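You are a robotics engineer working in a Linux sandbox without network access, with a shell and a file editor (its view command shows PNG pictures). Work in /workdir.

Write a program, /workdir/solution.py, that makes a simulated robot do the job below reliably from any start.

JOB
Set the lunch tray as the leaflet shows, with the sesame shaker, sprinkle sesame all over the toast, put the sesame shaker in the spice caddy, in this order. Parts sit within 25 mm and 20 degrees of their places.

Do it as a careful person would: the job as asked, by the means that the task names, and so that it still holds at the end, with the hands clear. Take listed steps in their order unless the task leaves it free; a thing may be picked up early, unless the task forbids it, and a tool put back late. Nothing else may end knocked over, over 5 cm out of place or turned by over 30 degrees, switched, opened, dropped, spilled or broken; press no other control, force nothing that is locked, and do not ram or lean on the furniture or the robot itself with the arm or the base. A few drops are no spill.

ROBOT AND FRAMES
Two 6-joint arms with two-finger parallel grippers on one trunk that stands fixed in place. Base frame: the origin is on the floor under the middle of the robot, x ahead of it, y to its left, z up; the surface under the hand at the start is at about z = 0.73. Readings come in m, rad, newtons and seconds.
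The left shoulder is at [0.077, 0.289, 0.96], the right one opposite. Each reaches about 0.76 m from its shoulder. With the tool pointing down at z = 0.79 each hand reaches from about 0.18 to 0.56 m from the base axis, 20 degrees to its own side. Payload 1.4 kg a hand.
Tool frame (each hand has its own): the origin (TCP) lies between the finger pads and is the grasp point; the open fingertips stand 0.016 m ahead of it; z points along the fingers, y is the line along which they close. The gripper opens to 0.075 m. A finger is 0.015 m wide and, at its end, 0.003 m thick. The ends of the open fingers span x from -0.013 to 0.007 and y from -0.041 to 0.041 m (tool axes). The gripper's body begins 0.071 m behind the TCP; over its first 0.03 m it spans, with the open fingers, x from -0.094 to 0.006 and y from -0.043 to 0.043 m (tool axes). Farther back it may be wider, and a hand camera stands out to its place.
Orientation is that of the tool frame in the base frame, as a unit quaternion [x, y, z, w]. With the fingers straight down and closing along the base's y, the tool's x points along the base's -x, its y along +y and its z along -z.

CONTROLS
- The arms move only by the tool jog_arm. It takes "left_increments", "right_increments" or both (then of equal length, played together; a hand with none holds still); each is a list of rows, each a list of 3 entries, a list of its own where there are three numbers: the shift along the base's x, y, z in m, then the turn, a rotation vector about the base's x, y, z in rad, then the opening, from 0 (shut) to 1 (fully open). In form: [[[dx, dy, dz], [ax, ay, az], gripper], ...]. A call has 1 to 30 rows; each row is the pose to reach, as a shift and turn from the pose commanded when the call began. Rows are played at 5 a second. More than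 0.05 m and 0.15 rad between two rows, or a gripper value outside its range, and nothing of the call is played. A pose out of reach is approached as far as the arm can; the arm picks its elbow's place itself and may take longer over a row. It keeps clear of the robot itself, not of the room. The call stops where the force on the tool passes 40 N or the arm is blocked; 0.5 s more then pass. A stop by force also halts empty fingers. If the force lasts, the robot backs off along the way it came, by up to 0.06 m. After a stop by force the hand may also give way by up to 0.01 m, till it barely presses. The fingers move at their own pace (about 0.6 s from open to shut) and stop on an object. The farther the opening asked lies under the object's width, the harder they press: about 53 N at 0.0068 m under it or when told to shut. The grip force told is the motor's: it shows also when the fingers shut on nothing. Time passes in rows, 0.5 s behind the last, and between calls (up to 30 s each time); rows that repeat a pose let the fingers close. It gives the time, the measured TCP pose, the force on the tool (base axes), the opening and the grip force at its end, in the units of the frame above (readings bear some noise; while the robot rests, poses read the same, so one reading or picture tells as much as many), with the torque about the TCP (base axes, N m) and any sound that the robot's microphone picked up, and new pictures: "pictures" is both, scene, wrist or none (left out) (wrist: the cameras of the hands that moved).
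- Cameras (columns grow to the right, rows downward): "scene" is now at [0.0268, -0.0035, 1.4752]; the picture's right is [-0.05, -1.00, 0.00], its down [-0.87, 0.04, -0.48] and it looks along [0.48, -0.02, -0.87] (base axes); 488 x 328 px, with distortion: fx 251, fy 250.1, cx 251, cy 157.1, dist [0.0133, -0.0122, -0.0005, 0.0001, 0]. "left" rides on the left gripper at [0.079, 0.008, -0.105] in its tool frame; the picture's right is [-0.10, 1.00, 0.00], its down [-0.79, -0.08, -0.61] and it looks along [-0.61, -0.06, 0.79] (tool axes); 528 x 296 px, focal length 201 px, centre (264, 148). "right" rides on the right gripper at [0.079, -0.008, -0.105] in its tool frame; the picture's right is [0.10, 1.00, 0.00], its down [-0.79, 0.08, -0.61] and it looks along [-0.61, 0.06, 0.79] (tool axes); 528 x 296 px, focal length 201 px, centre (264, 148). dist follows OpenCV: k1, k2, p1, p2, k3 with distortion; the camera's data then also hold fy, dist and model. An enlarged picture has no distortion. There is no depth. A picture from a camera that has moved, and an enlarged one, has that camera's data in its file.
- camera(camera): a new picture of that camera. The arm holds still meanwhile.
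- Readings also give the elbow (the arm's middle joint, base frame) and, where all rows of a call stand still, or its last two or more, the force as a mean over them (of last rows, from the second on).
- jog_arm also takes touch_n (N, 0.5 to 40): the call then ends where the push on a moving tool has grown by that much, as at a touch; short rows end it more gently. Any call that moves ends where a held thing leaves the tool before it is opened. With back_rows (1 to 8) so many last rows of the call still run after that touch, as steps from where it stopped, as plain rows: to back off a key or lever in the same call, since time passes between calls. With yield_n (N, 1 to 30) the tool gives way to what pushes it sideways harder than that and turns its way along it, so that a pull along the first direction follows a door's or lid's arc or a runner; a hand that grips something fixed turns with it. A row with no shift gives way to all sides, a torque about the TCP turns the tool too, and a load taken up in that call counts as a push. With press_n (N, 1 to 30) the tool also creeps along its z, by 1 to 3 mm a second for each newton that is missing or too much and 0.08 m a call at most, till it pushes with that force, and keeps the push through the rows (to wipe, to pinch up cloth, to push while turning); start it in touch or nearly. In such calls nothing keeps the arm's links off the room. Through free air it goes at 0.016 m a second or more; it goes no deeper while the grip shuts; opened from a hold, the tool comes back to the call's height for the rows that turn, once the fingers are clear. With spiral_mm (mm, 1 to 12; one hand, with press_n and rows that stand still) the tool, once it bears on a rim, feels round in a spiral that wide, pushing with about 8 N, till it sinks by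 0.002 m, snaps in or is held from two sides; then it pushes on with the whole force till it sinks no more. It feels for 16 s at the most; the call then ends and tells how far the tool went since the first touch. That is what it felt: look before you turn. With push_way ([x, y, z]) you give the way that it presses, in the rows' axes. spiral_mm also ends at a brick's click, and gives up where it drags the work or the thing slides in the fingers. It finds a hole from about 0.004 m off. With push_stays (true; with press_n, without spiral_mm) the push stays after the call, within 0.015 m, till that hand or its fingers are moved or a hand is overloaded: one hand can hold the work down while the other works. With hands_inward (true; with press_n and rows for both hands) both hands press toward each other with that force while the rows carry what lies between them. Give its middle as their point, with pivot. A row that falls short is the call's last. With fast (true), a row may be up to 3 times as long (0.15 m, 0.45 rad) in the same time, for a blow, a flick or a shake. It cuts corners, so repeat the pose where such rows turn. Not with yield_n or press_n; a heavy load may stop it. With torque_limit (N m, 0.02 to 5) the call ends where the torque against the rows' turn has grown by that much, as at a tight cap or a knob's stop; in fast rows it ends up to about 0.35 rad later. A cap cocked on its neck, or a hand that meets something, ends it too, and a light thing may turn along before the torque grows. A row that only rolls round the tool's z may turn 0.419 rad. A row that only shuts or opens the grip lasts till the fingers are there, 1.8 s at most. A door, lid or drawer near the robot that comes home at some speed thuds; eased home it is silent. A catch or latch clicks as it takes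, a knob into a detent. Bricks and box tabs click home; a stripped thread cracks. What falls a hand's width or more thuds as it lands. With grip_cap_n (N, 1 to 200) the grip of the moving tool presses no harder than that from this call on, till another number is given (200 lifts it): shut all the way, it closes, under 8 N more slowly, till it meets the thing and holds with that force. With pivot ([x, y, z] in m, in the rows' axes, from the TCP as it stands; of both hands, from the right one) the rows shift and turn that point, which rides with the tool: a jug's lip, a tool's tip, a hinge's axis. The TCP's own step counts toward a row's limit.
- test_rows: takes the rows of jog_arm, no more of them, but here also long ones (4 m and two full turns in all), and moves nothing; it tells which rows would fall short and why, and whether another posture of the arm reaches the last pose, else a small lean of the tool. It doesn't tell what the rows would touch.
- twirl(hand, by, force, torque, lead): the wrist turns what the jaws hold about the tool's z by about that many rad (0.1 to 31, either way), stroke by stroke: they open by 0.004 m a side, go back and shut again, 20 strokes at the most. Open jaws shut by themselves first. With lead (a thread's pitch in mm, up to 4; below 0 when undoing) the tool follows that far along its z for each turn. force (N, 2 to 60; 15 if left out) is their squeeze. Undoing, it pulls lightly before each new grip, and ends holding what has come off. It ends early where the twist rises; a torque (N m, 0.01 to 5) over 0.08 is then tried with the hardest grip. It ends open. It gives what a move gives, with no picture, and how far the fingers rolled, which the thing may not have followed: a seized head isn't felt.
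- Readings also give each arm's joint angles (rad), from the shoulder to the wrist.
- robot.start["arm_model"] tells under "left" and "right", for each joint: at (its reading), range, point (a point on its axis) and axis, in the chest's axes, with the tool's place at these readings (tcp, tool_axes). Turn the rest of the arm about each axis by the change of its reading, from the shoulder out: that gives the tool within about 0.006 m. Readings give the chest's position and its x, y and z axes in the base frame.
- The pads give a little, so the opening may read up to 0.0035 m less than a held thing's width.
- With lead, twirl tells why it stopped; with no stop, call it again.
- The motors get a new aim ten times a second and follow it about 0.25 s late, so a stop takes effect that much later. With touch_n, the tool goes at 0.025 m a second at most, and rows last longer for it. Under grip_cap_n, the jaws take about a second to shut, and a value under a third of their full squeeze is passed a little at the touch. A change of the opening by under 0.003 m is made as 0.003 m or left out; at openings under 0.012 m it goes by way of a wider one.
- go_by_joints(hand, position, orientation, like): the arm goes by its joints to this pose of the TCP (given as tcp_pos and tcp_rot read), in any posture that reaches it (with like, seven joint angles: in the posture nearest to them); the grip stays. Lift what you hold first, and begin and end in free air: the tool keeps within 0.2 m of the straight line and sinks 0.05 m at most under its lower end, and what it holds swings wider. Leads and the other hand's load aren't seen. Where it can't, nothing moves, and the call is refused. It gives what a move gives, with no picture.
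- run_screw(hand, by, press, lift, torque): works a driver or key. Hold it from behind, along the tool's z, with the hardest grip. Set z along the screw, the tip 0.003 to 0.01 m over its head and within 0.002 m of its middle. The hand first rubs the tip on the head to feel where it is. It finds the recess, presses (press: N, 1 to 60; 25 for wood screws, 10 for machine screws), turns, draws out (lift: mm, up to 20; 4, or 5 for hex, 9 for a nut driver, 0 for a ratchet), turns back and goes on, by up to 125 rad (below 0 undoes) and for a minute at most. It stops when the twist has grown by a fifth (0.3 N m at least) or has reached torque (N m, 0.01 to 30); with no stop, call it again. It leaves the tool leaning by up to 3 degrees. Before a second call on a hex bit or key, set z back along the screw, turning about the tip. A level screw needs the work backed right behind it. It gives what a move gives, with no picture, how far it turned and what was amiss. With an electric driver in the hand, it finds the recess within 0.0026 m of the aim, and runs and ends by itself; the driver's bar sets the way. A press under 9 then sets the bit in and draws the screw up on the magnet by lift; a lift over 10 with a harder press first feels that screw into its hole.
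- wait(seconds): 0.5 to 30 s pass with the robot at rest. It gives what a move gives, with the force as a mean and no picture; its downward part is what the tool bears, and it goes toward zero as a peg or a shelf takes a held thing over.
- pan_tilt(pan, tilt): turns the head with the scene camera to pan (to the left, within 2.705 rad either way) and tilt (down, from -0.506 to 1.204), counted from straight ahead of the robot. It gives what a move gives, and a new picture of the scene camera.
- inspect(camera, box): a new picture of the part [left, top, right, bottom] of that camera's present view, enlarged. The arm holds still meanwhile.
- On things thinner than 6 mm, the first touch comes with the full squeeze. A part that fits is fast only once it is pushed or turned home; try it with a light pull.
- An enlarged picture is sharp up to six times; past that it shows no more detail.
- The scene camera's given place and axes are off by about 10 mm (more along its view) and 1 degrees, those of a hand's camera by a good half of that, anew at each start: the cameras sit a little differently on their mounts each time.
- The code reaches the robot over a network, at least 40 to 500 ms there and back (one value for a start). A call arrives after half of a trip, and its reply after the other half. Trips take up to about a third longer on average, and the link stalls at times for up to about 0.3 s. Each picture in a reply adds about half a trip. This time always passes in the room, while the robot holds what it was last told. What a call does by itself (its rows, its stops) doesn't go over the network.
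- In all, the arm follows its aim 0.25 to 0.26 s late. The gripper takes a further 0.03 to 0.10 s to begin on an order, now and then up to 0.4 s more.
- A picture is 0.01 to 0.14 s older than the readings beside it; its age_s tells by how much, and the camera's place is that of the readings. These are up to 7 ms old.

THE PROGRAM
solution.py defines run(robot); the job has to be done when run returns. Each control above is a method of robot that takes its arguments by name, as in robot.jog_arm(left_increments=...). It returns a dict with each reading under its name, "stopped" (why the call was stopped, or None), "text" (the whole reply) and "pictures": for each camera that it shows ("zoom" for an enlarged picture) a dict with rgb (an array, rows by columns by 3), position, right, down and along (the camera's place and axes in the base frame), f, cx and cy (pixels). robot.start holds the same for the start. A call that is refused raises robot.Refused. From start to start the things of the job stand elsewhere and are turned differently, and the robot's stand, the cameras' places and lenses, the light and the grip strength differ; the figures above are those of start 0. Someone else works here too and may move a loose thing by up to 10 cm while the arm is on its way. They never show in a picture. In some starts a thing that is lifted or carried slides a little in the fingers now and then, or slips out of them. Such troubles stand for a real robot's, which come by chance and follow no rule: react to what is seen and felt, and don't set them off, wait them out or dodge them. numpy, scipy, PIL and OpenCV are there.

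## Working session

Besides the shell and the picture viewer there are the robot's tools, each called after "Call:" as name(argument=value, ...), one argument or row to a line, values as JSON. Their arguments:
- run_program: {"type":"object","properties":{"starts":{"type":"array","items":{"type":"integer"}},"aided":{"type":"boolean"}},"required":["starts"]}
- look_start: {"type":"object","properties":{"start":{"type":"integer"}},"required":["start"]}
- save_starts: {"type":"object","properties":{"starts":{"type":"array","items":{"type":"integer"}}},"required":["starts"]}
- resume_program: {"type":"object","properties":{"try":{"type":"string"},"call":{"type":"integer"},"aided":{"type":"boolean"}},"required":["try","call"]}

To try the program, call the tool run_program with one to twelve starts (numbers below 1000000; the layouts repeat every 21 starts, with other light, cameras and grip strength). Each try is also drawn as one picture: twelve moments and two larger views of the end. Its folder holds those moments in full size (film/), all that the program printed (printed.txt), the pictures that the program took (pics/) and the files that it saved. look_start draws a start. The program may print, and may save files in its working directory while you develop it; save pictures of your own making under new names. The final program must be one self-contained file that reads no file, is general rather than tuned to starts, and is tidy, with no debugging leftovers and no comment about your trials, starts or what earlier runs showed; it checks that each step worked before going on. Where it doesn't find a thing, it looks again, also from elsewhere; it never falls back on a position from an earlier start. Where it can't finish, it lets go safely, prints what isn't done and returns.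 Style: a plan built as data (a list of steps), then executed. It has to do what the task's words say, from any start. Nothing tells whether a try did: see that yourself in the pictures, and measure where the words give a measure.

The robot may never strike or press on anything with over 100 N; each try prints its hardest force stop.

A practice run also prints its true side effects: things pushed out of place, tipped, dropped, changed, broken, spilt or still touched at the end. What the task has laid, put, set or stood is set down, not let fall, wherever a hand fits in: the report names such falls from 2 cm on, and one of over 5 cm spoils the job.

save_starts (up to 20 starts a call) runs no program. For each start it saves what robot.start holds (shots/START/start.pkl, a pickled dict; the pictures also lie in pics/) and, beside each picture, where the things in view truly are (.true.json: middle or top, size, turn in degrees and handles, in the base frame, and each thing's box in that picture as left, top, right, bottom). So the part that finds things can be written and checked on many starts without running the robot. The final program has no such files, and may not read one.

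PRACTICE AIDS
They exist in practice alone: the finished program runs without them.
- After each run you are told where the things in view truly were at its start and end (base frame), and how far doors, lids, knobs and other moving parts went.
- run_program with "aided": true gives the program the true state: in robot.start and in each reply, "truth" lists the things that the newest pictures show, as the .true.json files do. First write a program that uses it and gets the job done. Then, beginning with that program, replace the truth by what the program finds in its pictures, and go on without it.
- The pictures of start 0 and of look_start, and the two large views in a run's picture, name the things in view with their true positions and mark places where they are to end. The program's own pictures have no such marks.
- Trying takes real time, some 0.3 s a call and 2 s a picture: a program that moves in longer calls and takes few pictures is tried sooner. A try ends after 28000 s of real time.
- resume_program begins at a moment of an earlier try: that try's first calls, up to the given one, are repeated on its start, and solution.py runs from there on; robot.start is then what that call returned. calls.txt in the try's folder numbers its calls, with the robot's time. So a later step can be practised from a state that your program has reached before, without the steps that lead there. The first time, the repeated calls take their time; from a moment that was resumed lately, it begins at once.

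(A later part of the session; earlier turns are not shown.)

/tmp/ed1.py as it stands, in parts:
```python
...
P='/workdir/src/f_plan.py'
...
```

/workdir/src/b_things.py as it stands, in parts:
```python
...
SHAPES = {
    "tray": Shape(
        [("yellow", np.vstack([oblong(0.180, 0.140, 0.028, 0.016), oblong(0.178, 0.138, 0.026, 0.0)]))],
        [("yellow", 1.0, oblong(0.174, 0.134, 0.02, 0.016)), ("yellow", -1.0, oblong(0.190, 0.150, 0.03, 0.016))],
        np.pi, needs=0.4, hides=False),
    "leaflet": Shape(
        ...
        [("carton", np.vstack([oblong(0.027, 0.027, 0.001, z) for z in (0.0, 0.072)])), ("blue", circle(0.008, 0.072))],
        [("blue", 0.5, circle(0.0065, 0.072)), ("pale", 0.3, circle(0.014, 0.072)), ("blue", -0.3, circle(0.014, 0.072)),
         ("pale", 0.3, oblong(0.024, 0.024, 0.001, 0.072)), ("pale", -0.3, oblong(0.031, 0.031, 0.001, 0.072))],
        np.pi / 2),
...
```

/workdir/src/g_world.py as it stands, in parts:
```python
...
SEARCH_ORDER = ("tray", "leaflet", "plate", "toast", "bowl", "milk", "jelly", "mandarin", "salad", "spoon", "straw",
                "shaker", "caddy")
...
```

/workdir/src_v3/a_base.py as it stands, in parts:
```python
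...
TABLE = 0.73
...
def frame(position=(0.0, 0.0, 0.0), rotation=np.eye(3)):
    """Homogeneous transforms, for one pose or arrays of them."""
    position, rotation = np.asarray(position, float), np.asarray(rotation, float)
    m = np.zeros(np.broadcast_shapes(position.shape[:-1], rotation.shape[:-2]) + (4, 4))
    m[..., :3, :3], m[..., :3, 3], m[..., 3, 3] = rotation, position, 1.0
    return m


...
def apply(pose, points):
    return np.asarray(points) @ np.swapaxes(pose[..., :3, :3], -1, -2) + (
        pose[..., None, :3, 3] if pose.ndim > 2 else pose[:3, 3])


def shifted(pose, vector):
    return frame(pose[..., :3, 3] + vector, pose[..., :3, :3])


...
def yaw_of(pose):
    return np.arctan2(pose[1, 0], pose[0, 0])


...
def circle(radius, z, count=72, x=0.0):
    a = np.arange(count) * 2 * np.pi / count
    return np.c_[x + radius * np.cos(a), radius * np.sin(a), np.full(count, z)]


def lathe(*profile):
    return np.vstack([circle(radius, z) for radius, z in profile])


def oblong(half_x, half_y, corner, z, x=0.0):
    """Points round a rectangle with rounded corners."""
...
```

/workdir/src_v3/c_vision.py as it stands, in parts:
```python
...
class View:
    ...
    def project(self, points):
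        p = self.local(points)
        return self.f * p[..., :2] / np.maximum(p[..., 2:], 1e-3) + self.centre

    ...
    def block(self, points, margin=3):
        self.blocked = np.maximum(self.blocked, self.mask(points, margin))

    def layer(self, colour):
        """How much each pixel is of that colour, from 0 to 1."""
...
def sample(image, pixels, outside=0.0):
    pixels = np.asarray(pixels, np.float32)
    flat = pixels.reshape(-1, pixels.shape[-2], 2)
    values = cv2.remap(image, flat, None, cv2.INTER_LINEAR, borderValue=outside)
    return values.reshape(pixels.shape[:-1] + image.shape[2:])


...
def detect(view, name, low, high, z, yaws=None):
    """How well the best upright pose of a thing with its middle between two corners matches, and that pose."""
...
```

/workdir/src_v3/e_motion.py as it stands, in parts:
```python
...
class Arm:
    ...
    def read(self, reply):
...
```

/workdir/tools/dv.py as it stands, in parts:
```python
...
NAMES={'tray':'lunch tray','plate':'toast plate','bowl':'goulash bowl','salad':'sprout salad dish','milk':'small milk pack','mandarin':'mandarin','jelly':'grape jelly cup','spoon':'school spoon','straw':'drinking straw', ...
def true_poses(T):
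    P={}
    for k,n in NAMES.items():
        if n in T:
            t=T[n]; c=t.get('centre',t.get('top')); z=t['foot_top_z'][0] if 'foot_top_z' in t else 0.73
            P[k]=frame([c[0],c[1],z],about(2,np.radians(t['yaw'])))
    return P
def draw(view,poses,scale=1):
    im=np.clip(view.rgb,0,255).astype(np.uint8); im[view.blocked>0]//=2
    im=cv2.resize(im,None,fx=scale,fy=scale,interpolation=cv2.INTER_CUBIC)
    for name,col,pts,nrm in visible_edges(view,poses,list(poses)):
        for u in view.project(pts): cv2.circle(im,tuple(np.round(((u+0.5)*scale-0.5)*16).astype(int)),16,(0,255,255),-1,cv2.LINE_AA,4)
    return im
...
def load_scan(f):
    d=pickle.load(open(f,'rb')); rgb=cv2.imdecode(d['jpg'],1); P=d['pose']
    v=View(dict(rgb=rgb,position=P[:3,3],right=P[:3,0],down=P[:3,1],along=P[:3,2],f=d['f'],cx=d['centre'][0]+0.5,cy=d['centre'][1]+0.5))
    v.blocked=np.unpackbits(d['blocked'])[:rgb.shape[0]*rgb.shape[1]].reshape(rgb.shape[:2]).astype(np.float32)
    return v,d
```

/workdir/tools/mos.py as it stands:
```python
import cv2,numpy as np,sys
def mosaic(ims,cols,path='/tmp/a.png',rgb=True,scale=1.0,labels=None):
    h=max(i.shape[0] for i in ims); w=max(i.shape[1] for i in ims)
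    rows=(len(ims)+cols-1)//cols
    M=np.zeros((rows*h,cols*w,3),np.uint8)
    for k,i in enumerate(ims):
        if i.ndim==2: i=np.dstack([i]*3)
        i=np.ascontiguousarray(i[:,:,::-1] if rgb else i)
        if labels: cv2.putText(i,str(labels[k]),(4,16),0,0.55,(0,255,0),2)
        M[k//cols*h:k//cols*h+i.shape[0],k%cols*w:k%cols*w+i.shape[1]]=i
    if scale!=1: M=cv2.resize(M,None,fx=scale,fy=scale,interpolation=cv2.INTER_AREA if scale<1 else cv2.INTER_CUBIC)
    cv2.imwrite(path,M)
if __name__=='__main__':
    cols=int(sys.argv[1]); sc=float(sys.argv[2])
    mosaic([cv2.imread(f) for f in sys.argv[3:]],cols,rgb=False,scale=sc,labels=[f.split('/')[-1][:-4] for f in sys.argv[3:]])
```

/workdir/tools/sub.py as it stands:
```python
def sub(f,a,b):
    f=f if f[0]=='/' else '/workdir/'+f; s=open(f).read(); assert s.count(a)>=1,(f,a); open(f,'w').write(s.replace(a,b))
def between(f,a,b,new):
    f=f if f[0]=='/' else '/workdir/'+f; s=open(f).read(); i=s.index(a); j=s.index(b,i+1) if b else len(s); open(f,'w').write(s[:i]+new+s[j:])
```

```bash
cd /workdir && for s in 0 5 6 7 8 10; do echo "== $s"; grep -E "TAKE shaker|look l.*shaker pos|dose|seeds|slipped" runs/045_start$s/log.txt | sed -E 's/ d \[.*\| shaker pos/ /; s/TRUE.*z0 [0-9.]+/TRUE/; s/way.*mouth/m/' | cut -c1-110 | awk '/TAKE shaker/{f=1} f' | head -26; done
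```

```text
== 0
[347] TAKE shaker left tilt 56 at [-2.2  0.  52.3] cock [0.0, 0.0, 0.0] cost 4.2 cpu 27
[349] look l shaker  [578.7 258.3 729.9] tilt 0.0 TRUE tilt 0 yaw 20.0
[351] look l shaker  [575.  258.8 729.8] tilt 0.0 TRUE tilt 0 yaw 20.0
[357] look l None  [573.8 258.2 740.2] tilt 0.2 TRUE tilt 0 yaw 21.0
[360] seeds [0 0 0 0 0 0 0 0 0] n 68 on 8 
[363] look l plate  [385.3  83.3 768.9] tilt 0.5 TRUE tilt 1 yaw 22.0
[375]   dose spots [0 1 2 3] tips [118.  119.3 120.6 121.9] m [60. 73. 80. 64.]
[378] seeds [0 0 0 2 1 0 0 3 1] n 72 on 23 
[381] look l plate  [423.8  82.8 785.9] tilt 0.3 TRUE tilt 1 yaw 22.0
[393]   dose spots [0 1 2 5] tips [123.2 124.5 125.8 127.1] m [65. 79. 86. 70.]
[396] seeds [ 3 12 18  1  4 33 13  8 19] n 248 on 170 
[399] look l plate  [422.9  82.1 783.8] tilt 0.5 TRUE tilt 1 yaw 22.0
[411]   dose spots [0 3 4 7] tips [128.4 129.7 131.  132. ] m [71. 72. 73. 76.]
[414] seeds [68 10 27 36 44 40 15 42 46] n 554 on 456 
[417] look l plate  [395.  108.4 768.6] tilt 0.4 TRUE tilt 1 yaw 23.0
[425]   dose spots [1 6] tips [132. 132.] m [90. 90.]
[428] seeds [70 31 30 39 43 42 20 45 55] n 627 on 514 
[437] look l caddy  [561.3 378.  763. ] tilt 0.4 TRUE tilt 0 yaw 8.0
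[439] look l caddy  [564.  377.5 760.5] tilt 0.2 TRUE tilt 0 yaw 9.0
== 5
[379] TAKE shaker left tilt 56 at [-2.2  0.  52.3] cock [0.0, 0.0, 0.0] cost 4.2 cpu 34
[381] look l shaker  [532.6 270.6 729.8] tilt 0.0 TRUE tilt 0 yaw -99.0
[383] look l shaker  [531.4 270.  729.8] tilt 0.0 TRUE tilt 0 yaw -99.0
[390] look l None  [532.8 268.4 739.1] tilt 0.3 TRUE tilt 1 yaw -99.0
[393] seeds [0 0 0 0 0 0 0 0 0] n 85 on 2 
[396] look l plate  [378.7 157.6 769.8] tilt 0.4 TRUE tilt 0 yaw -98.0
[408]   dose spots [0 1 2 3] tips [118.  119.3 120.6 121.9] m [59. 72. 80. 63.]
[411] seeds [0 1 0 0 0 0 0 0 1] n 84 on 9 
[414] look l plate  [382.5 158.3 770.3] tilt 0.5 TRUE tilt 0 yaw -100.0
[426]   dose spots [0 2 3 4] tips [123.2 124.5 125.8 127.1] m [64. 84. 67. 69.]
[429] seeds [ 2  1  1 34 44  3  0 11 18] n 264 on 170 
[432] look l plate  [378.5 157.7 769.3] tilt 0.5 TRUE tilt 0 yaw -99.0
[444]   dose spots [0 1 2 6] tips [128.4 129.6 130.9 132. ] m [ 70.  86.  90. 100.]
[447] seeds [ 5  8 13 36 44  7 16 18 26] n 383 on 261 
[450] look l plate  [382.3 158.4 767.4] tilt 0.3 TRUE tilt 10 yaw -101.0
[462]   dose spots [0 1 2 5] tips [132. 132. 132. 132.] m [73. 89. 91. 78.]
[465] seeds [ 5  7 14 37 46  7 16 20 24] n 390 on 263 
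[468] look l plate  [380.6 155.4 765.7] tilt 0.3 TRUE tilt 9 yaw -100.0
[480]   dose spots [0 1 2 5] tips [132. 132. 132. 132.] m [73. 89. 91. 80.]
[483] seeds [ 5  6 13 35 48  7 17 18 23] n 387 on 260 
[486] look l plate  [381.9 156.3 765.3] tilt 0.1 TRUE tilt 11 yaw -101.0
[498]   dose spots [0 1 2 5] tips [132. 132. 132. 132.] m [74. 90. 92. 83.]
[501] seeds [ 5  6 13 35 45  7 17 20 21] n 380 on 257 
[510] seeds [ 5  6 14 34 49  8 17 20 24] n 387 on 262 
[513] look l plate  [382.3 120.3 767.5] tilt 0.7 TRUE tilt 14 yaw -111.0
[530] seeds [ 6  9 10 42 56  9 15 17 23] n 387 on 272 
== 6
[548] TAKE shaker left tilt 56 at [-2.1  0.6 52.3] cock [0.0, 0.0, 0.0] cost 4.1 cpu 86
[550] look l shaker  [575.9 293.5 729.9] tilt 0.0 TRUE tilt 0 yaw -123.0
[552] look l shaker  [573.2 294.7 729.8] tilt 0.0 TRUE tilt 0 yaw -123.0
[558] look l None  [575.3 296.1 739.6] tilt 0.1 TRUE tilt 0 yaw -122.0
[560] TROUBLE the shaker slipped out of the fingers
[568] TAKE shaker left tilt 56 at [-2.1  0.6 52.3] cock [0.0, 0.0, 0.0] cost 4.1 cpu 88
[570] look l shaker  [471.9 352.  729.9] tilt 0.0 TRUE tilt 0 yaw -120.0
[572] look l shaker  [469.6 352.2 729.8] tilt 0.0 TRUE tilt 0 yaw -120.0
[581] look l None  [472.8 352.2 741.3] tilt 0.0 TRUE tilt 0 yaw -120.0
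[584] seeds [0 0 0 0 0 0 0 0 0] n 30 on 4 
[587] look l plate  [420.2  78.  770.8] tilt 0.7 TRUE tilt 1 yaw -161.0
[599]   dose spots [0 1 2 3] tips [118.  119.3 120.6 121.9] m [62. 62. 63. 95.]
[602] seeds [0 0 0 0 0 0 0 0 0] n 31 on 4 
[605] look l plate  [419.6  77.8 767.5] tilt 0.2 TRUE tilt 6 yaw -159.0
[617]   dose spots [0 1 2 3] tips [123.2 124.5 125.8 127.1] m [ 67.  66.  68. 100.]
[620] seeds [0 0 0 0 0 0 0 1 0] n 35 on 6 
[623] look l plate  [381.3  79.3 769. ] tilt 0.6 TRUE tilt 6 yaw -159.0
[635]   dose spots [0 1 2 3] tips [128.4 129.7 131.  132. ] m [ 72.  72.  88. 105.]
[638] seeds [ 3 15  3  1  2  4 20  3  8] n 121 on 84 
[641] look l plate  [382.3  81.7 769.7] tilt 0.7 TRUE tilt 7 yaw -159.0
[653]   dose spots [0 2 3 4] tips [132. 132. 132. 132.] m [ 77.  93. 104. 104.]
[656] seeds [26 13  5  7 21 16 20  4 20] n 259 on 187 
[659] look l plate  [410.3  66.7 769.8] tilt 0.2 TRUE tilt 6 yaw -159.0
[671]   dose spots [1 2 3 7] tips [132. 132. 132. 132.] m [ 74.  93. 105. 104.]
[674] seeds [21 13  5 16 24 14 19 10 19] n 287 on 208 
[677] look l plate  [412.5  67.  768.5] tilt 0.9 TRUE tilt 7 yaw -159.0
== 7
[299] TAKE shaker left tilt 56 at [-2.1  0.6 52.3] cock [0.0, 0.0, 0.0] cost 4.0 cpu 26
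[301] look l shaker  [518.9 277.3 730. ] tilt 0.0 TRUE tilt 0 yaw 83.0
[303] look l shaker  [517.3 278.  729.9] tilt 0.0 TRUE tilt 0 yaw 83.0
[309] look l None  [517.3 279.8 739.9] tilt 0.2 TRUE tilt 0 yaw 84.0
[312] seeds [0 0 0 0 0 0 0 0 0] n 31 on 1 
[315] look l plate  [385.5 156.  770.3] tilt 0.5 TRUE tilt 0 yaw 95.0
[327]   dose spots [0 1 2 3] tips [118.  119.3 120.6 121.9] m [73. 61. 65. 66.]
[330] seeds [1 0 0 0 0 0 0 0 0] n 33 on 3 
[333] look l plate  [371.8 173.2 766.6] tilt 0.9 TRUE tilt 1 yaw 95.0
[345]   dose spots [1 2 3 4] tips [123.2 124.5 125.8 127.1] m [65. 69. 70. 80.]
[348] seeds [ 1 10  0  1  2  8  1  3  4] n 80 on 43 
[351] look l plate  [384.4 152.4 768.4] tilt 0.6 TRUE tilt 0 yaw 95.0
[370] seeds [73 13  0  4 25 31  5  8 14] n 317 on 244 
[373] look l plate  [397.1 129.9 768.8] tilt 0.4 TRUE tilt 0 yaw 95.0
[390] seeds [72 13  0  4 25 31  5  9 14] n 312 on 244 
[393] look l plate  [397.2 127.4 768.3] tilt 0.5 TRUE tilt 0 yaw 95.0
[416] seeds [69 16 13 16 40 33 36 13 33] n 464 on 382 
[419] look l plate  [395.5 128.7 767.1] tilt 0.2 TRUE tilt 0 yaw 95.0
[438] seeds [72 16 13 16 39 35 35 12 35] n 466 on 383 
[441] look l plate  [395.7 129.7 767.5] tilt 0.2 TRUE tilt 1 yaw 95.0
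[460] seeds [69 14 18 14 34 38 38 12 31] n 467 on 385 
[463] look l plate  [416.  176.8 764.3] tilt 0.6 TRUE tilt 1 yaw 95.0
[484] look l caddy  [469.4 405.1 766.5] tilt 1.0 TRUE tilt 1 yaw 68.0
[488] look l caddy  [474.  402.  766.5] tilt 0.2 TRUE tilt 1 yaw 69.0
== 8
[363] TAKE shaker left tilt 56 at [-1.9  1.1 52.3] cock [0.0, 0.0, 0.0] cost 4.3 cpu 31
[366] look l shaker  [508.9 201.2 730. ] tilt 0.0 TRUE tilt 0 yaw -3.0
[368] look l shaker  [503.7 203.8 729.6] tilt 0.0 TRUE tilt 0 yaw -3.0
[375] look l None  [504.8 203.1 737.5] tilt 0.2 TRUE tilt 0 yaw -3.0
[377] look l None  [502.8 203.3 741.3] tilt 0.2 TRUE tilt 0 yaw -3.0
[380] seeds [0 0 0 0 0 0 0 0 0] n 38 on 5 
[383] look l plate  [398.8  83.1 770.4] tilt 0.7 TRUE tilt 6 yaw 18.0
[395]   dose spots [0 1 2 3] tips [118.  119.3 120.6 121.9] m [77. 61. 62. 74.]
[398] seeds [1 0 1 1 0 0 0 0 2] n 44 on 12 
[400] TROUBLE the shaker slipped out of the fingers
[408] TAKE shaker left tilt 52 at [-0.2 -0.9 54. ] cock [0.0, 0.0, 0.0] cost 4.2 cpu 35
[411] look l shaker  [337.8 338.1 730. ] tilt 0.0 TRUE tilt 90 yaw 57.0
[419] TAKE shaker left tilt 52 at [-0.2  0.9 54. ] cock [0.0, 0.0, 0.0] cost 4.2 cpu 37
[421] look l shaker  [339.1 339.7 730. ] tilt 0.0 TRUE tilt 90 yaw 57.0
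[428] TAKE shaker left tilt 52 at [-0.2  0.9 54. ] cock [0.0, 0.0, 0.0] cost 4.2 cpu 39
[430] look l shaker  [338.  338.4 730. ] tilt 0.0 TRUE tilt 90 yaw 57.0
[437] TAKE shaker left tilt 52 at [-0.2 -0.9 54. ] cock [0.0, 0.0, 0.0] cost 4.2 cpu 41
[440] look l shaker  [337.7 338.  730. ] tilt 0.0 TRUE tilt 90 yaw 57.0
[448] TAKE shaker left tilt 52 at [-0.2  0.9 54. ] cock [0.0, 0.0, 0.0] cost 4.2 cpu 44
[450] look l shaker  [337.9 338.4 730. ] tilt 0.0 TRUE tilt 90 yaw 57.0
[457] TAKE shaker left tilt 12 at [-1.4  0.  53.7] cock [0.0, 0.0, 0.0] cost 0.3 cpu 45
[459] look l shaker  [339.1 339.7 730. ] tilt 0.0 TRUE tilt 90 yaw 57.0
[466] TAKE shaker left tilt 12 at [-1.3 -0.4 53.7] cock [0.0, 0.0, 0.0] cost 0.3 cpu 47
[468] look l shaker  [338.3 339.  730. ] tilt 0.0 TRUE tilt 90 yaw 57.0
[475] TAKE shaker left tilt 12 at [-1.4  0.  53.7] cock [0.0, 0.0, 0.0] cost 0.3 cpu 49
[477] look l shaker  [338.7 339.4 730. ] tilt 0.0 TRUE tilt 90 yaw 57.0
== 10
[391] TAKE shaker left tilt 56 at [-1.9  1.1 52.3] cock [0.0, 0.0, 0.0] cost 5.1 cpu 32
[394] look l shaker  [625.9 191.5 729.9] tilt 0.0 TRUE tilt 0 yaw 111.0
[396] look l shaker  [624.5 192.8 729.8] tilt 0.0 TRUE tilt 0 yaw 111.0
[403] look l None  [623.7 192.6 739.1] tilt 0.5 TRUE tilt 1 yaw 111.0
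[407] seeds [0 0 0 0 0 0 0 0 0] n 37 on 1 
[411] look l plate  [576.1 149.7 756.3] tilt 0.5 TRUE tilt 1 yaw 153.0
[423]   dose spots [0 1 2 3] tips [118.  119.3 120.6 121.9] m [78. 59. 63. 64.]
[426] seeds [0 0 0 3 1 1 0 0 0] n 54 on 9 
[429] look l plate  [455.  188.9 767.9] tilt 0.6 TRUE tilt 1 yaw 153.0
[441]   dose spots [0 1 2 6] tips [123.2 124.5 125.8 127.1] m [83. 65. 68. 69.]
[444] seeds [ 6  0 15  3  4  6  9  3  8] n 127 on 75 
[447] look l plate  [441.7 206.7 767.3] tilt 0.4 TRUE tilt 1 yaw 152.0
[459]   dose spots [1 3 4 7] tips [128.4 129.7 131.  132. ] m [70. 71. 72. 73.]
[462] seeds [15 72 20 11 42 38 51 26 33] n 539 on 440 
[465] look l plate  [453.1 186.  767.1] tilt 0.5 TRUE tilt 1 yaw 153.0
[473]   dose spots [0 3] tips [132. 132.] m [89. 73.]
[476] seeds [22 65 20 14 43 42 48 26 34] n 557 on 442 
[479] look l plate  [475.1 138.7 768.3] tilt 0.6 TRUE tilt 1 yaw 153.0
[485]   dose spots [3] tips [132.] m [72.]
[488] seeds [20 75 17 15 34 38 50 32 39] n 556 on 453 
[491] look l plate  [476.6 136.7 767.3] tilt 0.4 TRUE tilt 0 yaw 153.0
[497]   dose spots [3] tips [132.] m [71.]
[500] seeds [19 80 17 16 33 32 53 33 43] n 566 on 455 
[509] look l caddy  [641.2 315.4 761. ] tilt 0.8 TRUE tilt 1 yaw 117.0
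[511] look l caddy  [642.3 318.  761.1] tilt 0.5 TRUE tilt 0 yaw 116.0
```

```bash
cd /workdir/runs && python3 ../tools/mos.py 3 1.2 045_start5/v390.jpg 045_start5/v432.jpg 045_start5/v450.jpg 045_start5/v513.jpg 045_start8/v377.jpg 045_start8/v383.jpg 045_start8/v411.jpg 045_start8/v421.jpg 045_start6/v605.jpg; ls 045_start5/pics | tail -3
```

```text
875_zoom.png
876_zoom.json
876_zoom.png
```

View /tmp/a.png

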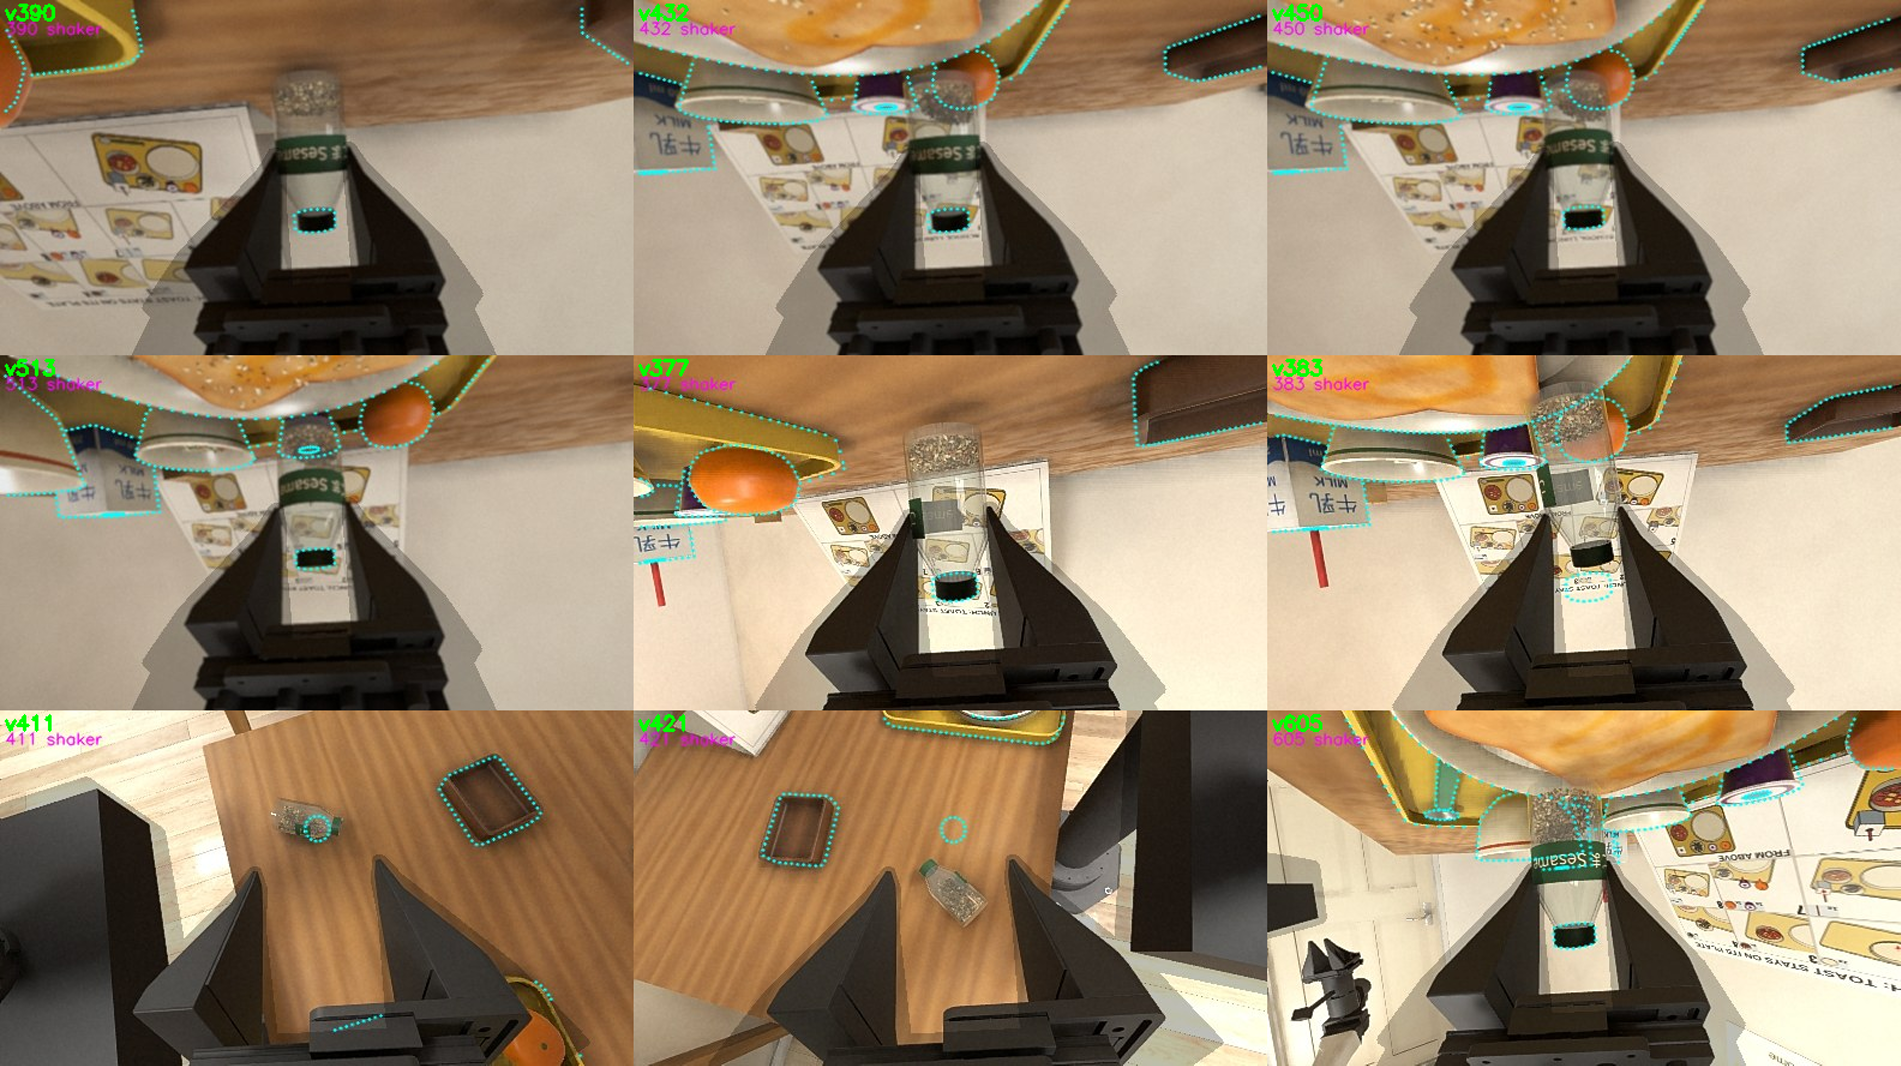

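```bash
cd /workdir && grep -n "slipped\|left the tool" runs/040_start1/log.txt | cut -c1-120; tail -2 runs/040_start1/calls.txt; cat > solution.py <<'E'
def run(robot):
    robot.wait(seconds=1)
E
```

```text
155:[447]   ! jog_arm stopped in row 15 (left hand): the held thing left the tool; the commanded pose is now the measure
156:[447] TROUBLE the shaker slipped out of the fingers
727 1631.2 s inspect
728 1631.4 s inspect
```

Call:
resume_program(
  try="040_start1",
  call=455,
  aided=true,
)

```text
start 1: the program ran to its end; ended at 1010 s after 1 calls; force stops 0; side effects: none; picture: runs/046_start1/film.png
truly, at the start (base frame, m): lunch tray middle [0.356, 0.016, 0.738], turned 91.0 degrees; toast plate middle [0.295, 0.332, 0.74], turned -84.0 degrees; goulash bowl middle [0.277, -0.272, 0.758], turned 10.0 degrees; sprout salad dish middle [0.424, -0.232, 0.747], turned -94.0 degrees; small milk pack middle [0.283, -0.538, 0.766], turned -42.0 degrees; mandarin middle [0.266, -0.457, 0.75], turned 178.0 degrees; grape jelly cup middle [0.625, -0.389, 0.747], turned 27.0 degrees; school spoon middle [0.463, -0.371, 0.746], turned -95.0 degrees; drinking straw middle [0.603, -0.226, 0.797], turned -68.0 degrees; sesame shaker middle [0.517, 0.245, 0.773], turned -145.0 degrees; honey toast middle [0.296, 0.332, 0.743]; caddy top [0.478, 0.384, 0.735], turned -67.0 degrees; spice caddy middle [0.478, 0.384, 0.741], turned -67.0 degrees; spoon rest middle [0.463, -0.364, 0.736], turned -95.0 degrees; school lunch leaflet middle [0.71, 0.065, 0.863], turned -81.0 degrees; straw holder middle [0.603, -0.226, 0.747], turned -68.0 degrees
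truly, at the end (base frame, m): lunch tray middle [0.356, 0.016, 0.738], turned 91.0 degrees; toast plate middle [0.322, 0.087, 0.744], turned -82.0 degrees; goulash bowl middle [0.334, -0.089, 0.762], turned 8.0 degrees; sprout salad dish middle [0.438, -0.006, 0.751], turned -96.0 degrees; small milk pack middle [0.448, -0.117, 0.77], turned 1.0 degrees; mandarin middle [0.453, 0.149, 0.754], turned 177.0 degrees; grape jelly cup middle [0.453, 0.081, 0.751], turned 88.0 degrees; school spoon middle [0.252, -0.077, 0.738], turned -89.0 degrees; drinking straw middle [0.448, -0.117, 0.799], turned -75.0 degrees; sesame shaker middle [0.389, 0.157, 0.774], turned 119.0 degrees; honey toast middle [0.323, 0.087, 0.747]; caddy top [0.478, 0.384, 0.735], turned -67.0 degrees
```

```bash
cd /workdir && sed -n '/^\[1[12][0-9]\]/,/^\[2[78][0-9]\]/p' runs/045_start6/log.txt | sed -E 's/ d \[[^]]*\]//' | cut -c1-230 | head -64
```

```text
[112]   fingers 0.015 width 0.0155 grip 0.1 F [ 0.4  0.4 -0.4]
[121] scan missing  tra0.95 lea1.00 pla0.98 toa0.74 bow0.74 mil0.84 jel0.89 man0.93 sal0.87 spo0.93 str0.70 sha0.66 cad0.86
[121] TAKE salad right tilt 21 at [-35.5 -25.5  38.3] cock [0.3, -0.52, 0.0] cost 15.8 cpu 13
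[124] look r salad tra 0.21/14 mil 0.94/51 sal 0.56/36 spo 0.89/71 str 0.64/22 | salad pos [ 789.  -203.3  730. ] tilt 0.0 TRUE [0.793, -0.199, 0.747] z0 0.73 tilt 0 yaw 0.0
[128] look r salad sal 0.56/54 spo 0.78/96 | salad pos [ 789.7 -203.   730. ] tilt 0.0 TRUE [0.793, -0.199, 0.747] z0 0.73 tilt 0 yaw 0.0
[134]   MOVED sprout salad dish [ 795. -197.  747.] -> [ 800. -197.  767.] tilt 33 yaw 1.0 -7.0
[134]   fingers 0.000 width 0.0027 grip 55.2 F [ 0.  -0.2  0. ]
[137]   reach err [ 2.4  0.4  4.3  3.5 -7.6  0.9] F [ 4.7  0.1 -1.8]
[138] look r None spo 0.90/39 sal 0.17/29 | salad pos [ 797.8 -196.9  766.6] tilt 33.9 TRUE [0.798, -0.197, 0.773] z0 0.726 tilt 32 yaw -7.0
[140] look r None spo 0.82/38 sal 0.21/28 | salad pos [ 799.4 -195.7  770.8] tilt 34.4 TRUE [0.8, -0.196, 0.778] z0 0.73 tilt 33 yaw -7.0
[144] look r None tra 0.12/8 mil 0.93/15 jel 0.59/27 spo 0.82/11 sal 0.42/52 | salad pos [ 638.6 -313.5  755.3] tilt 8.1 TRUE [0.644, -0.313, 0.768] z0 0.749 tilt 2 yaw -25.0
[146] look r None tra 0.00/11 mil 0.79/19 jel 0.71/28 spo 0.75/12 sal 0.65/52 | salad pos [ 641.4 -313.5  761.8] tilt 2.9 TRUE [0.643, -0.317, 0.776] z0 0.753 tilt 6 yaw -26.0
[148] look r None tra 0.09/11 mil 0.94/18 jel 0.77/31 spo 0.73/11 sal 0.57/51 | salad pos [ 639.  -315.   762.4] tilt 1.7 TRUE [0.64, -0.32, 0.776] z0 0.751 tilt 9 yaw -28.0
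[152]   travel heights [32.4 36. ] cost 0.57
[153] look r tray tra 0.95/19 pla 1.00/41 bow 0.81/67 sal 0.36/50 | salad pos [553.8  19.9 767.8] tilt 0.2 TRUE [0.552, 0.012, 0.783] z0 0.757 tilt 9 yaw -50.0
[156] look r tray tra 0.94/18 pla 0.95/39 bow 0.79/68 sal 0.35/51 | salad pos [554.1  19.4 767.6] tilt 0.1 TRUE [0.552, 0.012, 0.782] z0 0.756 tilt 9 yaw -51.0
[161]   fingers 0.014 width 0.0139 grip 0.1 F [0.3 1.  1.4]
[170] scan missing  tra0.93 lea1.00 pla0.97 toa0.74 bow0.75 mil0.81 jel0.88 man0.94 sal0.95 spo0.93 str0.70 sha0.66 cad0.86
[170] TAKE milk right tilt 33 at [-1.9  0.  51.1] cock [0.0, 0.0, 0.0] cost 0.6 cpu 16
[173] look r milk tra 0.50/30 pla 0.95/43 bow 0.45/62 mil 1.00/58 sal 0.60/20 spo 0.86/49 str 0.76/34 sha 0.75/16 cad 0.56/16 | milk pos [ 521.7 -204.8  730.1] tilt 0.0 TRUE [0.525, -0.205, 0.766] z0 0.73 tilt 0 yaw -145.0
[175] look r milk tra 0.31/29 pla 0.90/29 bow 0.45/38 mil 0.87/83 sal 0.43/14 spo 1.00/56 str 0.66/32 sha 1.00/13 cad 0.40/10 | milk pos [ 522.3 -204.3  730.1] tilt 0.0 TRUE [0.525, -0.205, 0.766] z0 0.73 tilt 0 yaw -145.0
[179]   reach err [ 3.2 -0.4  2.3  2.6 -8.4 -1.3] F [ 1.6  0.6 -0.8]
[180]   fingers 0.000 width 0.0529 grip 10.5 F [0.1 0.3 0.8]
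[183]   reach err [ 2.3  1.6  0.7  3.6 -9.5  2.9] F [ 2.4 -0.3 -3.4]
[184] look r None tra 0.08/24 bow 0.43/35 sal 0.18/11 spo 0.94/69 str 0.00/4 sha 0.56/16 cad 0.50/14 mil 0.54/46 | milk pos [ 518.4 -204.8  740.9] tilt 0.7 TRUE [0.521, -0.204, 0.777] z0 0.741 tilt 0 yaw -145.0
[186] look r None tra 0.12/25 bow 0.36/69 sal 0.25/12 spo 0.93/73 str 0.00/9 sha 0.69/16 cad 0.42/12 mil 0.56/45 | milk pos [ 522.6 -203.3  743.8] tilt 0.6 TRUE [0.526, -0.204, 0.78] z0 0.744 tilt 1 yaw -144.0
[188]   travel heights [47. 28.] cost 0.30
[189] look r tray tra 1.00/30 bow 0.80/59 sal 0.90/29 spo 1.00/55 str 0.74/62 mil 0.48/46 | milk pos [562.9 -92.6 759.7] tilt 2.3 TRUE [0.564, -0.091, 0.796] z0 0.759 tilt 1 yaw -180.0
[191] look r tray tra 1.00/39 pla 0.87/15 bow 0.79/63 sal 0.93/27 spo 1.00/58 str 0.73/63 mil 0.48/46 | milk pos [559.9 -86.9 759.5] tilt 1.6 TRUE [0.561, -0.086, 0.796] z0 0.759 tilt 3 yaw -179.0
[193] look r tray tra 1.00/25 pla 1.00/6 bow 0.78/59 sal 0.86/29 spo 1.00/54 str 0.75/61 mil 0.48/46 | milk pos [560.7 -93.9 760.2] tilt 1.3 TRUE [0.563, -0.092, 0.797] z0 0.759 tilt 3 yaw 180.0
[196]   reach err [ 1.5  2.3  1.6  1.  -0.7 -1.4] F [ 4.3  1.5 -2.8]
[198]   fingers 0.064 width 0.0639 grip 0.0 F [-2.7 -1.3  0.6]
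[207] scan missing  tra0.87 lea0.94 pla0.98 toa0.74 bow0.74 mil0.77 jel0.91 man0.94 sal0.94 spo0.93 str0.69 sha0.62 cad0.86
[207] TAKE straw right tilt 33 at [ -2.9   0.8 110.8] cock [0.0, 0.0, 0.0] cost 1.3 cpu 18
[210] look r straw mil 1.00/6 spo 0.77/47 str 1.00/35 | straw pos [ 601.  -209.1  735. ] tilt 0.0 TRUE [0.606, -0.209, 0.797] z0 0.735 tilt 0 yaw -72.0
[211]   reach err [ 1.  -0.   2.6  0.5  2.2  3.3] F [ 0.7 -0.3  0.4]
[212] look r straw mil 0.64/22 spo 0.87/47 str 0.95/41 | straw pos [ 603.5 -209.8  735.1] tilt 0.1 TRUE [0.606, -0.209, 0.797] z0 0.735 tilt 0 yaw -72.0
[217]   fingers 0.007 width 0.0058 grip 0.5 F [-0.8  0.5  0.6]
[233]   fingers 0.006 width 0.0056 grip 0.7 F [-1.6  0.1 -0.2]
[235] look r None mil 0.46/26 spo 0.88/49 str 1.00/43 | straw pos [ 601.5 -211.3  776. ] tilt 0.9 TRUE [0.604, -0.209, 0.838] z0 0.775 tilt 1 yaw -68.0
[237]   travel heights [47.1 88. ] cost 0.49
[238] look r milk tra 1.00/8 mil 0.79/28 spo 0.87/45 str 1.00/43 | straw pos [562.8 -93.1 821.2] tilt 0.5 TRUE [0.564, -0.092, 0.884] z0 0.822 tilt 2 yaw -65.0
[240] look r milk tra 1.00/15 mil 0.78/32 spo 0.82/45 str 1.00/43 | straw pos [561.2 -88.8 818.1] tilt 0.1 TRUE [0.564, -0.089, 0.881] z0 0.818 tilt 1 yaw -65.0
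[241] end [-6.2  0.5] read z 12.0 seen z 11.8 F [-4.7 -2.2 -1. ] true z 12 tilt 1
[243] end [ 3.8 -0.5] read z -4.4 seen z -4.0 F [-3.7 -3.  -0.6] true z -4 tilt 1
[246] end [ 3.6 -0.8] read z -10.3 seen z -10.5 F [1.5 0.4 1. ] true z -11 tilt 3
[246] ENTER 0.0006
[248]   fingers 0.017 width 0.0166 grip 0.0 F [ 3.2  1.3 -0.5]
[257] sticks_out False
[257] scan missing {'straw'} tra0.88 lea0.94 pla0.98 toa0.75 bow0.75 mil0.65 jel0.91 man0.94 sal0.96 spo1.00 str0.29 sha0.66 cad0.86
[257] RELAY None
[257] TROUBLE no grip for the milk
[263] sticks_out False
[263] scan missing {'straw'} tra0.88 lea0.94 pla0.98 toa0.75 bow0.75 mil0.64 jel0.91 man0.94 sal0.96 spo0.99 str0.30 sha0.66 cad0.86
[263] TAKE milk right tilt 41 at [ 0.   2.1 50.9] cock [0.0, 0.0, -0.22] cost 9.6 cpu 32
[266] TROUBLE the milk isn't where it was
[266] look r milk tra 1.00/14 pla 1.00/26 bow 0.76/38 mil 0.17/35 jel 0.62/39 man 0.95/22 sal 0.68/40 spo 0.75/36 | milk pos [492.6 -80.5 734. ] tilt 0.0 TRUE [0.565, -0.089, 0.77] z0 0.734 tilt 0 yaw -179.0
[274] sticks_out False
```

```bash
cd /workdir/runs/045_start6 && python3 - <<'E'
exec(open('/workdir/tools/dv.py').read())
ims=[]
for n in (207,257,732):
    v,d=load_scan('s%03d.pkl'%n); P={k:p for k,p in d['poses'].items() if k in SHAPES}
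    c=v.project([0.53,-0.06,0.77]).astype(int)
    raw=np.clip(v.rgb,0,255).astype(np.uint8)[c[1]-90:c[1]+90,c[0]-110:c[0]+110]
    im=draw(v,P,3)[3*(c[1]-90):3*(c[1]+90),3*(c[0]-110):3*(c[0]+110)]
    ims.append(im); print(n,P['milk'][:3,3])
cv2.imwrite('/tmp/a.png',np.hstack(ims)[...,::-1])
E
```

```text
207 [ 0.562 -0.09   0.734]
257 [ 0.493 -0.084  0.734]
732 [ 0.493 -0.081  0.734]
```

View /tmp/a.png

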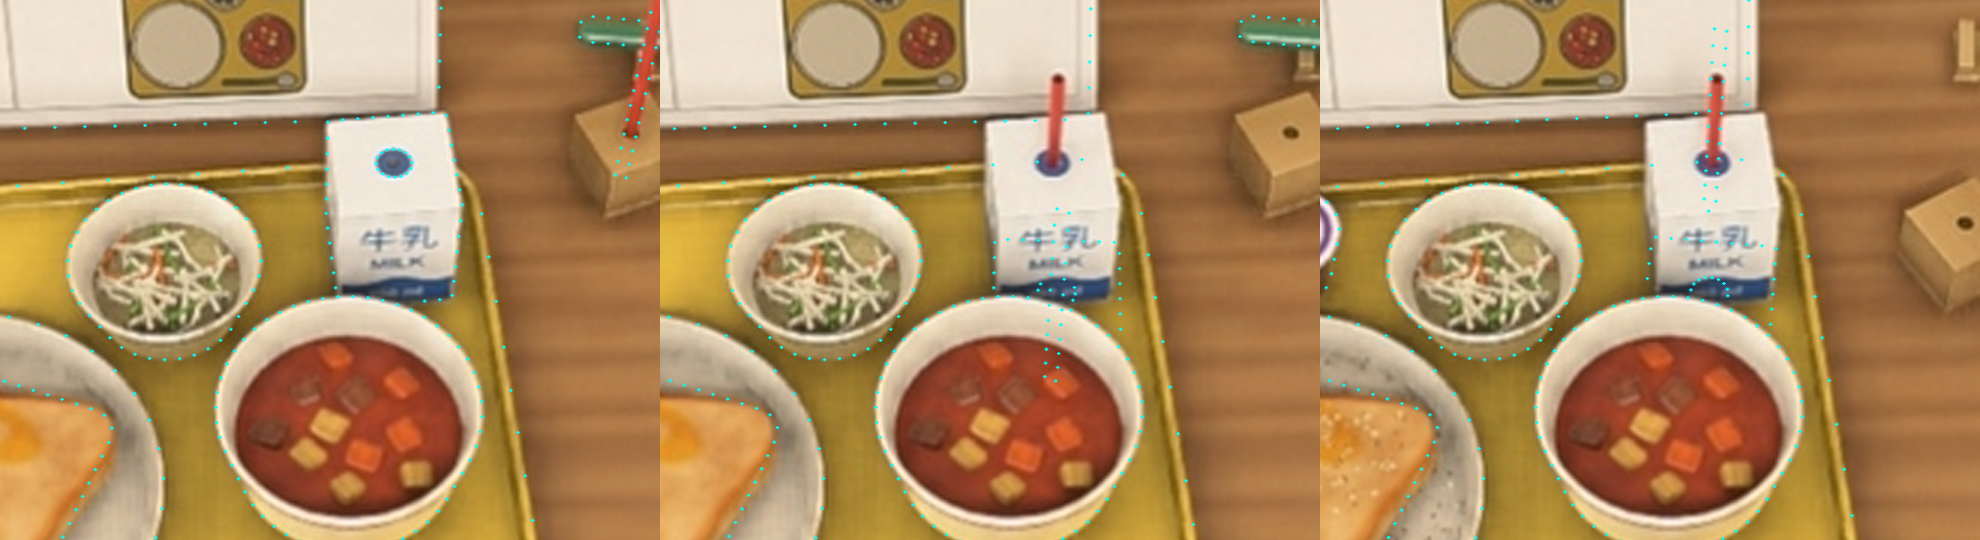

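```bash
cd /workdir && cat tools/det.py; ls runs/04[05]_start*/s*.pkl | wc -l
```

```text
# detection scores on the start pictures (upsampled): at the true place, and the best false place
exec(open('/workdir/tools/dv.py').read())
import json
class R: pass
res={}
for d in sorted(glob.glob('shots/*'),key=lambda s:int(s[6:])):
    st=pickle.load(open(d+'/start.pkl','rb')); p=dict(st['pictures']['scene']); S=2
    p.update(rgb=cv2.resize(p['rgb'],None,fx=S,fy=S,interpolation=cv2.INTER_CUBIC),f=p['f']*S,cx=p['cx']*S,cy=p['cy']*S)
    v=View(p,white_balance(p))
    j=json.load(open(d+'/pics/000_scene.true.json')); j=j if isinstance(j,list) else j.get('things',j); T={t['name']:t for t in j}
    P=true_poses(T); r=R(); r.start=st
    v.block(apply(frame([0,0,TABLE]),ROBOT_POINTS),10); cube=grid([-0.06,0.06],[-0.06,0.06],[-0.05,0.05])
    for h in SIDE:
        arm=Arm(r,h); tool,J,_=arm.links(arm.q); s=np.vstack([J[0:5],tool[:3,3]])
        for a,b in zip(s,s[1:]): v.block(np.vstack([a+cube,b+cube]))
    for n in sys.argv[1:]:
        if n not in P: continue
        if n=='caddy': P[n][2,3]=TABLE
        if sample(v.blocked,v.project(apply(P[n],SHAPES[n].points)),1.0).mean()>0.1: continue
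        c=P[n][:2,3]; sc,_=detect(v,n,c-0.04,c+0.04,P[n][2,3],None if not SHAPES[n].period else yaw_of(P[n])+np.array([-0.05,0,0.05]))
        res.setdefault(n,[]).append((round(sc,2),int(d[6:])))
for n,x in res.items():
    x.sort(); print(n,'needs',SHAPES[n].needs,'n',len(x),'median',x[len(x)//2][0],x[:6])
315
```

```bash
cd /workdir && cat > tools/marg.py <<'E'
# detection margins on saved scene scans: score at the true place vs best false place
exec(open('/workdir/tools/dv.py').read())
names=sys.argv[2:]; res={}
files=sorted(sum([glob.glob(f'/workdir/runs/{p}_start*/s*.pkl') for p in sys.argv[1].split(',')],[]))
step=int(os.environ.get('STEP',2))
for f in files[::step]:
    v,d=load_scan(f)
    if v.size[0]<900: continue
    T=true_poses(d['truth']); P=d['poses']
    off=np.median([P[n][:3,3]-T[n][:3,3] for n in ('tray','plate','bowl','salad','jelly') if n in T and n in P],0); off[2]=0
    base=v.blocked.copy()
    for n in SEARCH_ORDER:
        if n in names and n in T and d['truth'][NAMES[n]].get('tilt',0)<5 and (T[n][2,3]<0.745):
            t=shifted(T[n],off); c=t[:2,3]; lift=0.012 if n=='spoon' and t[2,3]>0.738 else 0.005 if n=='straw' else 0
            if sample(base,v.project(apply(t,SHAPES[n].points)),1.0).mean()<0.1:
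                sc,_=detect(v,n,c-0.01,c+0.01,TABLE+lift,None if not SHAPES[n].period else yaw_of(t)+np.array([-0.05,0,0.05]))
                best=(-1,None)
                for lo,hi in (((-.14,-.14),(-.025,.14)),((.025,-.14),(.14,.14)),((-.025,-.14),(.025,-.025)),((-.025,.025),(.025,.14))):
                    s,p=detect(v,n,c+lo,c+hi,TABLE+lift)
                    if s>best[0]: best=(s,p[:2,3]-c)
                res.setdefault(n,[]).append((round(sc-best[0],2),round(sc,2),round(best[0],2),f[14:-4],(best[1]*1000).round()))
        if n in P and n not in ('tray','plate','shaker'):
            b='plate' if n=='toast' else n
            if n!='straw' and b in P: v.block(apply(shifted(T[b],off) if b in T else P[b],SHAPES[b].points),0)
for n,x in res.items():
    x.sort(key=lambda r:r[0]); print(n,'needs',SHAPES[n].needs,'n',len(x),'min true',min(r[1] for r in x),'median',np.median([r[1] for r in x]),'max false',max(r[2] for r in x))
    for r in x[:3]: print('   ',*r)
E
(python3 tools/marg.py 040,045 milk jelly mandarin shaker & python3 tools/marg.py 040,045 bowl salad plate caddy; wait)
```

```text
milk needs 0.5 n 102 min true 0.46 median 0.61 max false 0.65
    -0.09 0.49 0.58 045_start6/s263 [-68.   7.]
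    -0.09 0.5 0.58 045_start6/s478 [-68.   7.]
    -0.08 0.49 0.57 045_start6/s280 [-68.   7.]
jelly needs 0.5 n 102 min true 0.39 median 0.85 max false 0.44
    -0.03 0.4 0.42 045_start8/s301 [-45.  17.]
    -0.02 0.4 0.43 045_start8/s155 [-45.  17.]
    -0.02 0.39 0.41 045_start8/s247 [-45.  17.]
mandarin needs 0.5 n 97 min true 0.83 median 0.96 max false 0.57
    0.32 0.89 0.57 045_start8/s247 [-28.   8.]
    0.33 0.9 0.57 045_start8/s155 [-28.   7.]
    0.45 0.94 0.49 045_start8/s102 [-28.   7.]
shaker needs 0.3 n 72 min true 0.0 median 0.57 max false 0.27
    -0.0 0.0 0.0 040_start4/s680 [-30. 128.]
    0.1 0.24 0.14 045_start8/s010 [-18. -25.]
    0.28 0.54 0.27 040_start2/s700 [-18. -38.]
plate needs 0.45 n 98 min true 0.4 median 0.95 max false 0.71
    -0.31 0.4 0.71 045_start8/s010 [25.  0.]
    0.48 0.78 0.3 040_start3/s381 [  70. -130.]
    0.48 0.78 0.3 040_start3/s403 [  70. -130.]
bowl needs 0.5 n 102 min true 0.63 median 0.74 max false 0.32
    0.35 0.63 0.28 040_start2/s786 [25.  0.]
    0.36 0.67 0.3 045_start5/s607 [-5. 30.]
    0.36 0.67 0.3 045_start5/s675 [-5. 30.]
salad needs 0.5 n 102 min true 0.88 median 0.95 max false 0.52
    0.38 0.89 0.51 045_start5/s675 [-88. -38.]
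    0.38 0.89 0.52 045_start5/s743 [-88. -38.]
    0.38 0.89 0.51 045_start5/s811 [-88. -38.]
caddy needs 0.4 n 103 min true 0.64 median 0.84 max false 0.77
    0.02 0.64 0.62 040_start2/s1130 [ -3. -35.]
    0.04 0.82 0.77 045_start8/s010 [ 25. -15.]
    0.09 0.84 0.74 045_start10/s191 [25. -3.]
```

```bash
cd /workdir && python3 - <<'E'
exec(open('tools/sub.py').read())
sub('src/b_things.py','''        [("blue", 0.5, circle(0.0065, 0.072)), ("pale", 0.3, circle(0.014, 0.072)), ("blue", -0.3, circle(0.014, 0.072)),
         ("pale", 0.3, oblong(0.024, 0.024, 0.001, 0.072)), ("pale", -0.3, oblong(0.031, 0.031, 0.001, 0.072))],''','''        [("blue", 0.7, circle(0.006, 0.072)), ("blue", -1.5, lathe((0.013, 0.072), (0.019, 0.072))),
         ("pale", 0.2, circle(0.014, 0.072)), ("pale", 0.3, oblong(0.024, 0.024, 0.001, 0.072)),
         ("pale", -0.3, oblong(0.031, 0.031, 0.001, 0.072))],''')
sub('tools/marg.py',"c-0.01,c+0.01","c-0.02,c+0.02")
E
STEP=3 python3 tools/marg.py 040,045 milk jelly &  python3 tools/det.py milk; wait
```

```text
milk needs 0.5 n 38 median 0.48 [(0.36, 133), (0.37, 11), (0.37, 116), (0.37, 129), (0.37, 140), (0.37, 142)]
milk needs 0.5 n 64 min true 0.38 median 0.645 max false 0.58
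    -0.14 0.42 0.56 045_start6/s478 [-65.   0.]
    -0.13 0.41 0.54 045_start6/s263 [-65.   0.]
    -0.12 0.41 0.54 045_start6/s291 [-65.  -0.]
jelly needs 0.5 n 64 min true 0.7 median 0.855 max false 0.45
    0.28 0.71 0.43 045_start8/s185 [-45.  17.]
    0.29 0.7 0.41 045_start8/s102 [-42.  17.]
    0.29 0.71 0.42 045_start8/s301 [-45.  17.]
```

```bash
cd /workdir && cat > /tmp/m.py <<'E'
exec(open('/workdir/tools/dv.py').read())
ims=[]
for f in ('045_start6/s263','045_start6/s207','045_start8/s301','045_start5/s170','040_start1/s010','045_start7/s010'):
    fs=sorted(glob.glob('runs/'+f[:-1]+'*.pkl')) or sorted(glob.glob('runs/'+f[:-5]+'/s*.pkl'))
    v,d=load_scan(fs[0]); T=true_poses(d['truth'])
    p=d['poses']['milk'] if 'start6' not in f else frame([0.562,-0.09,0.734])
    c=v.project(p[:3,3]+[0,0,0.04]).astype(int); sl=np.s_[c[1]-50:c[1]+50,c[0]-45:c[0]+45]
    col=[np.clip(v.rgb,0,255)[sl]]+[np.dstack([v.layer(k)[sl]*255]*3) for k in ('blue','pale')]
    ims.append(cv2.resize(np.vstack(col).astype(np.uint8),None,fx=3,fy=3,interpolation=cv2.INTER_NEAREST))
cv2.imwrite('/tmp/a.png',np.hstack(ims)[...,::-1])
E
python3 /tmp/m.py
```

```text
(no output)
```

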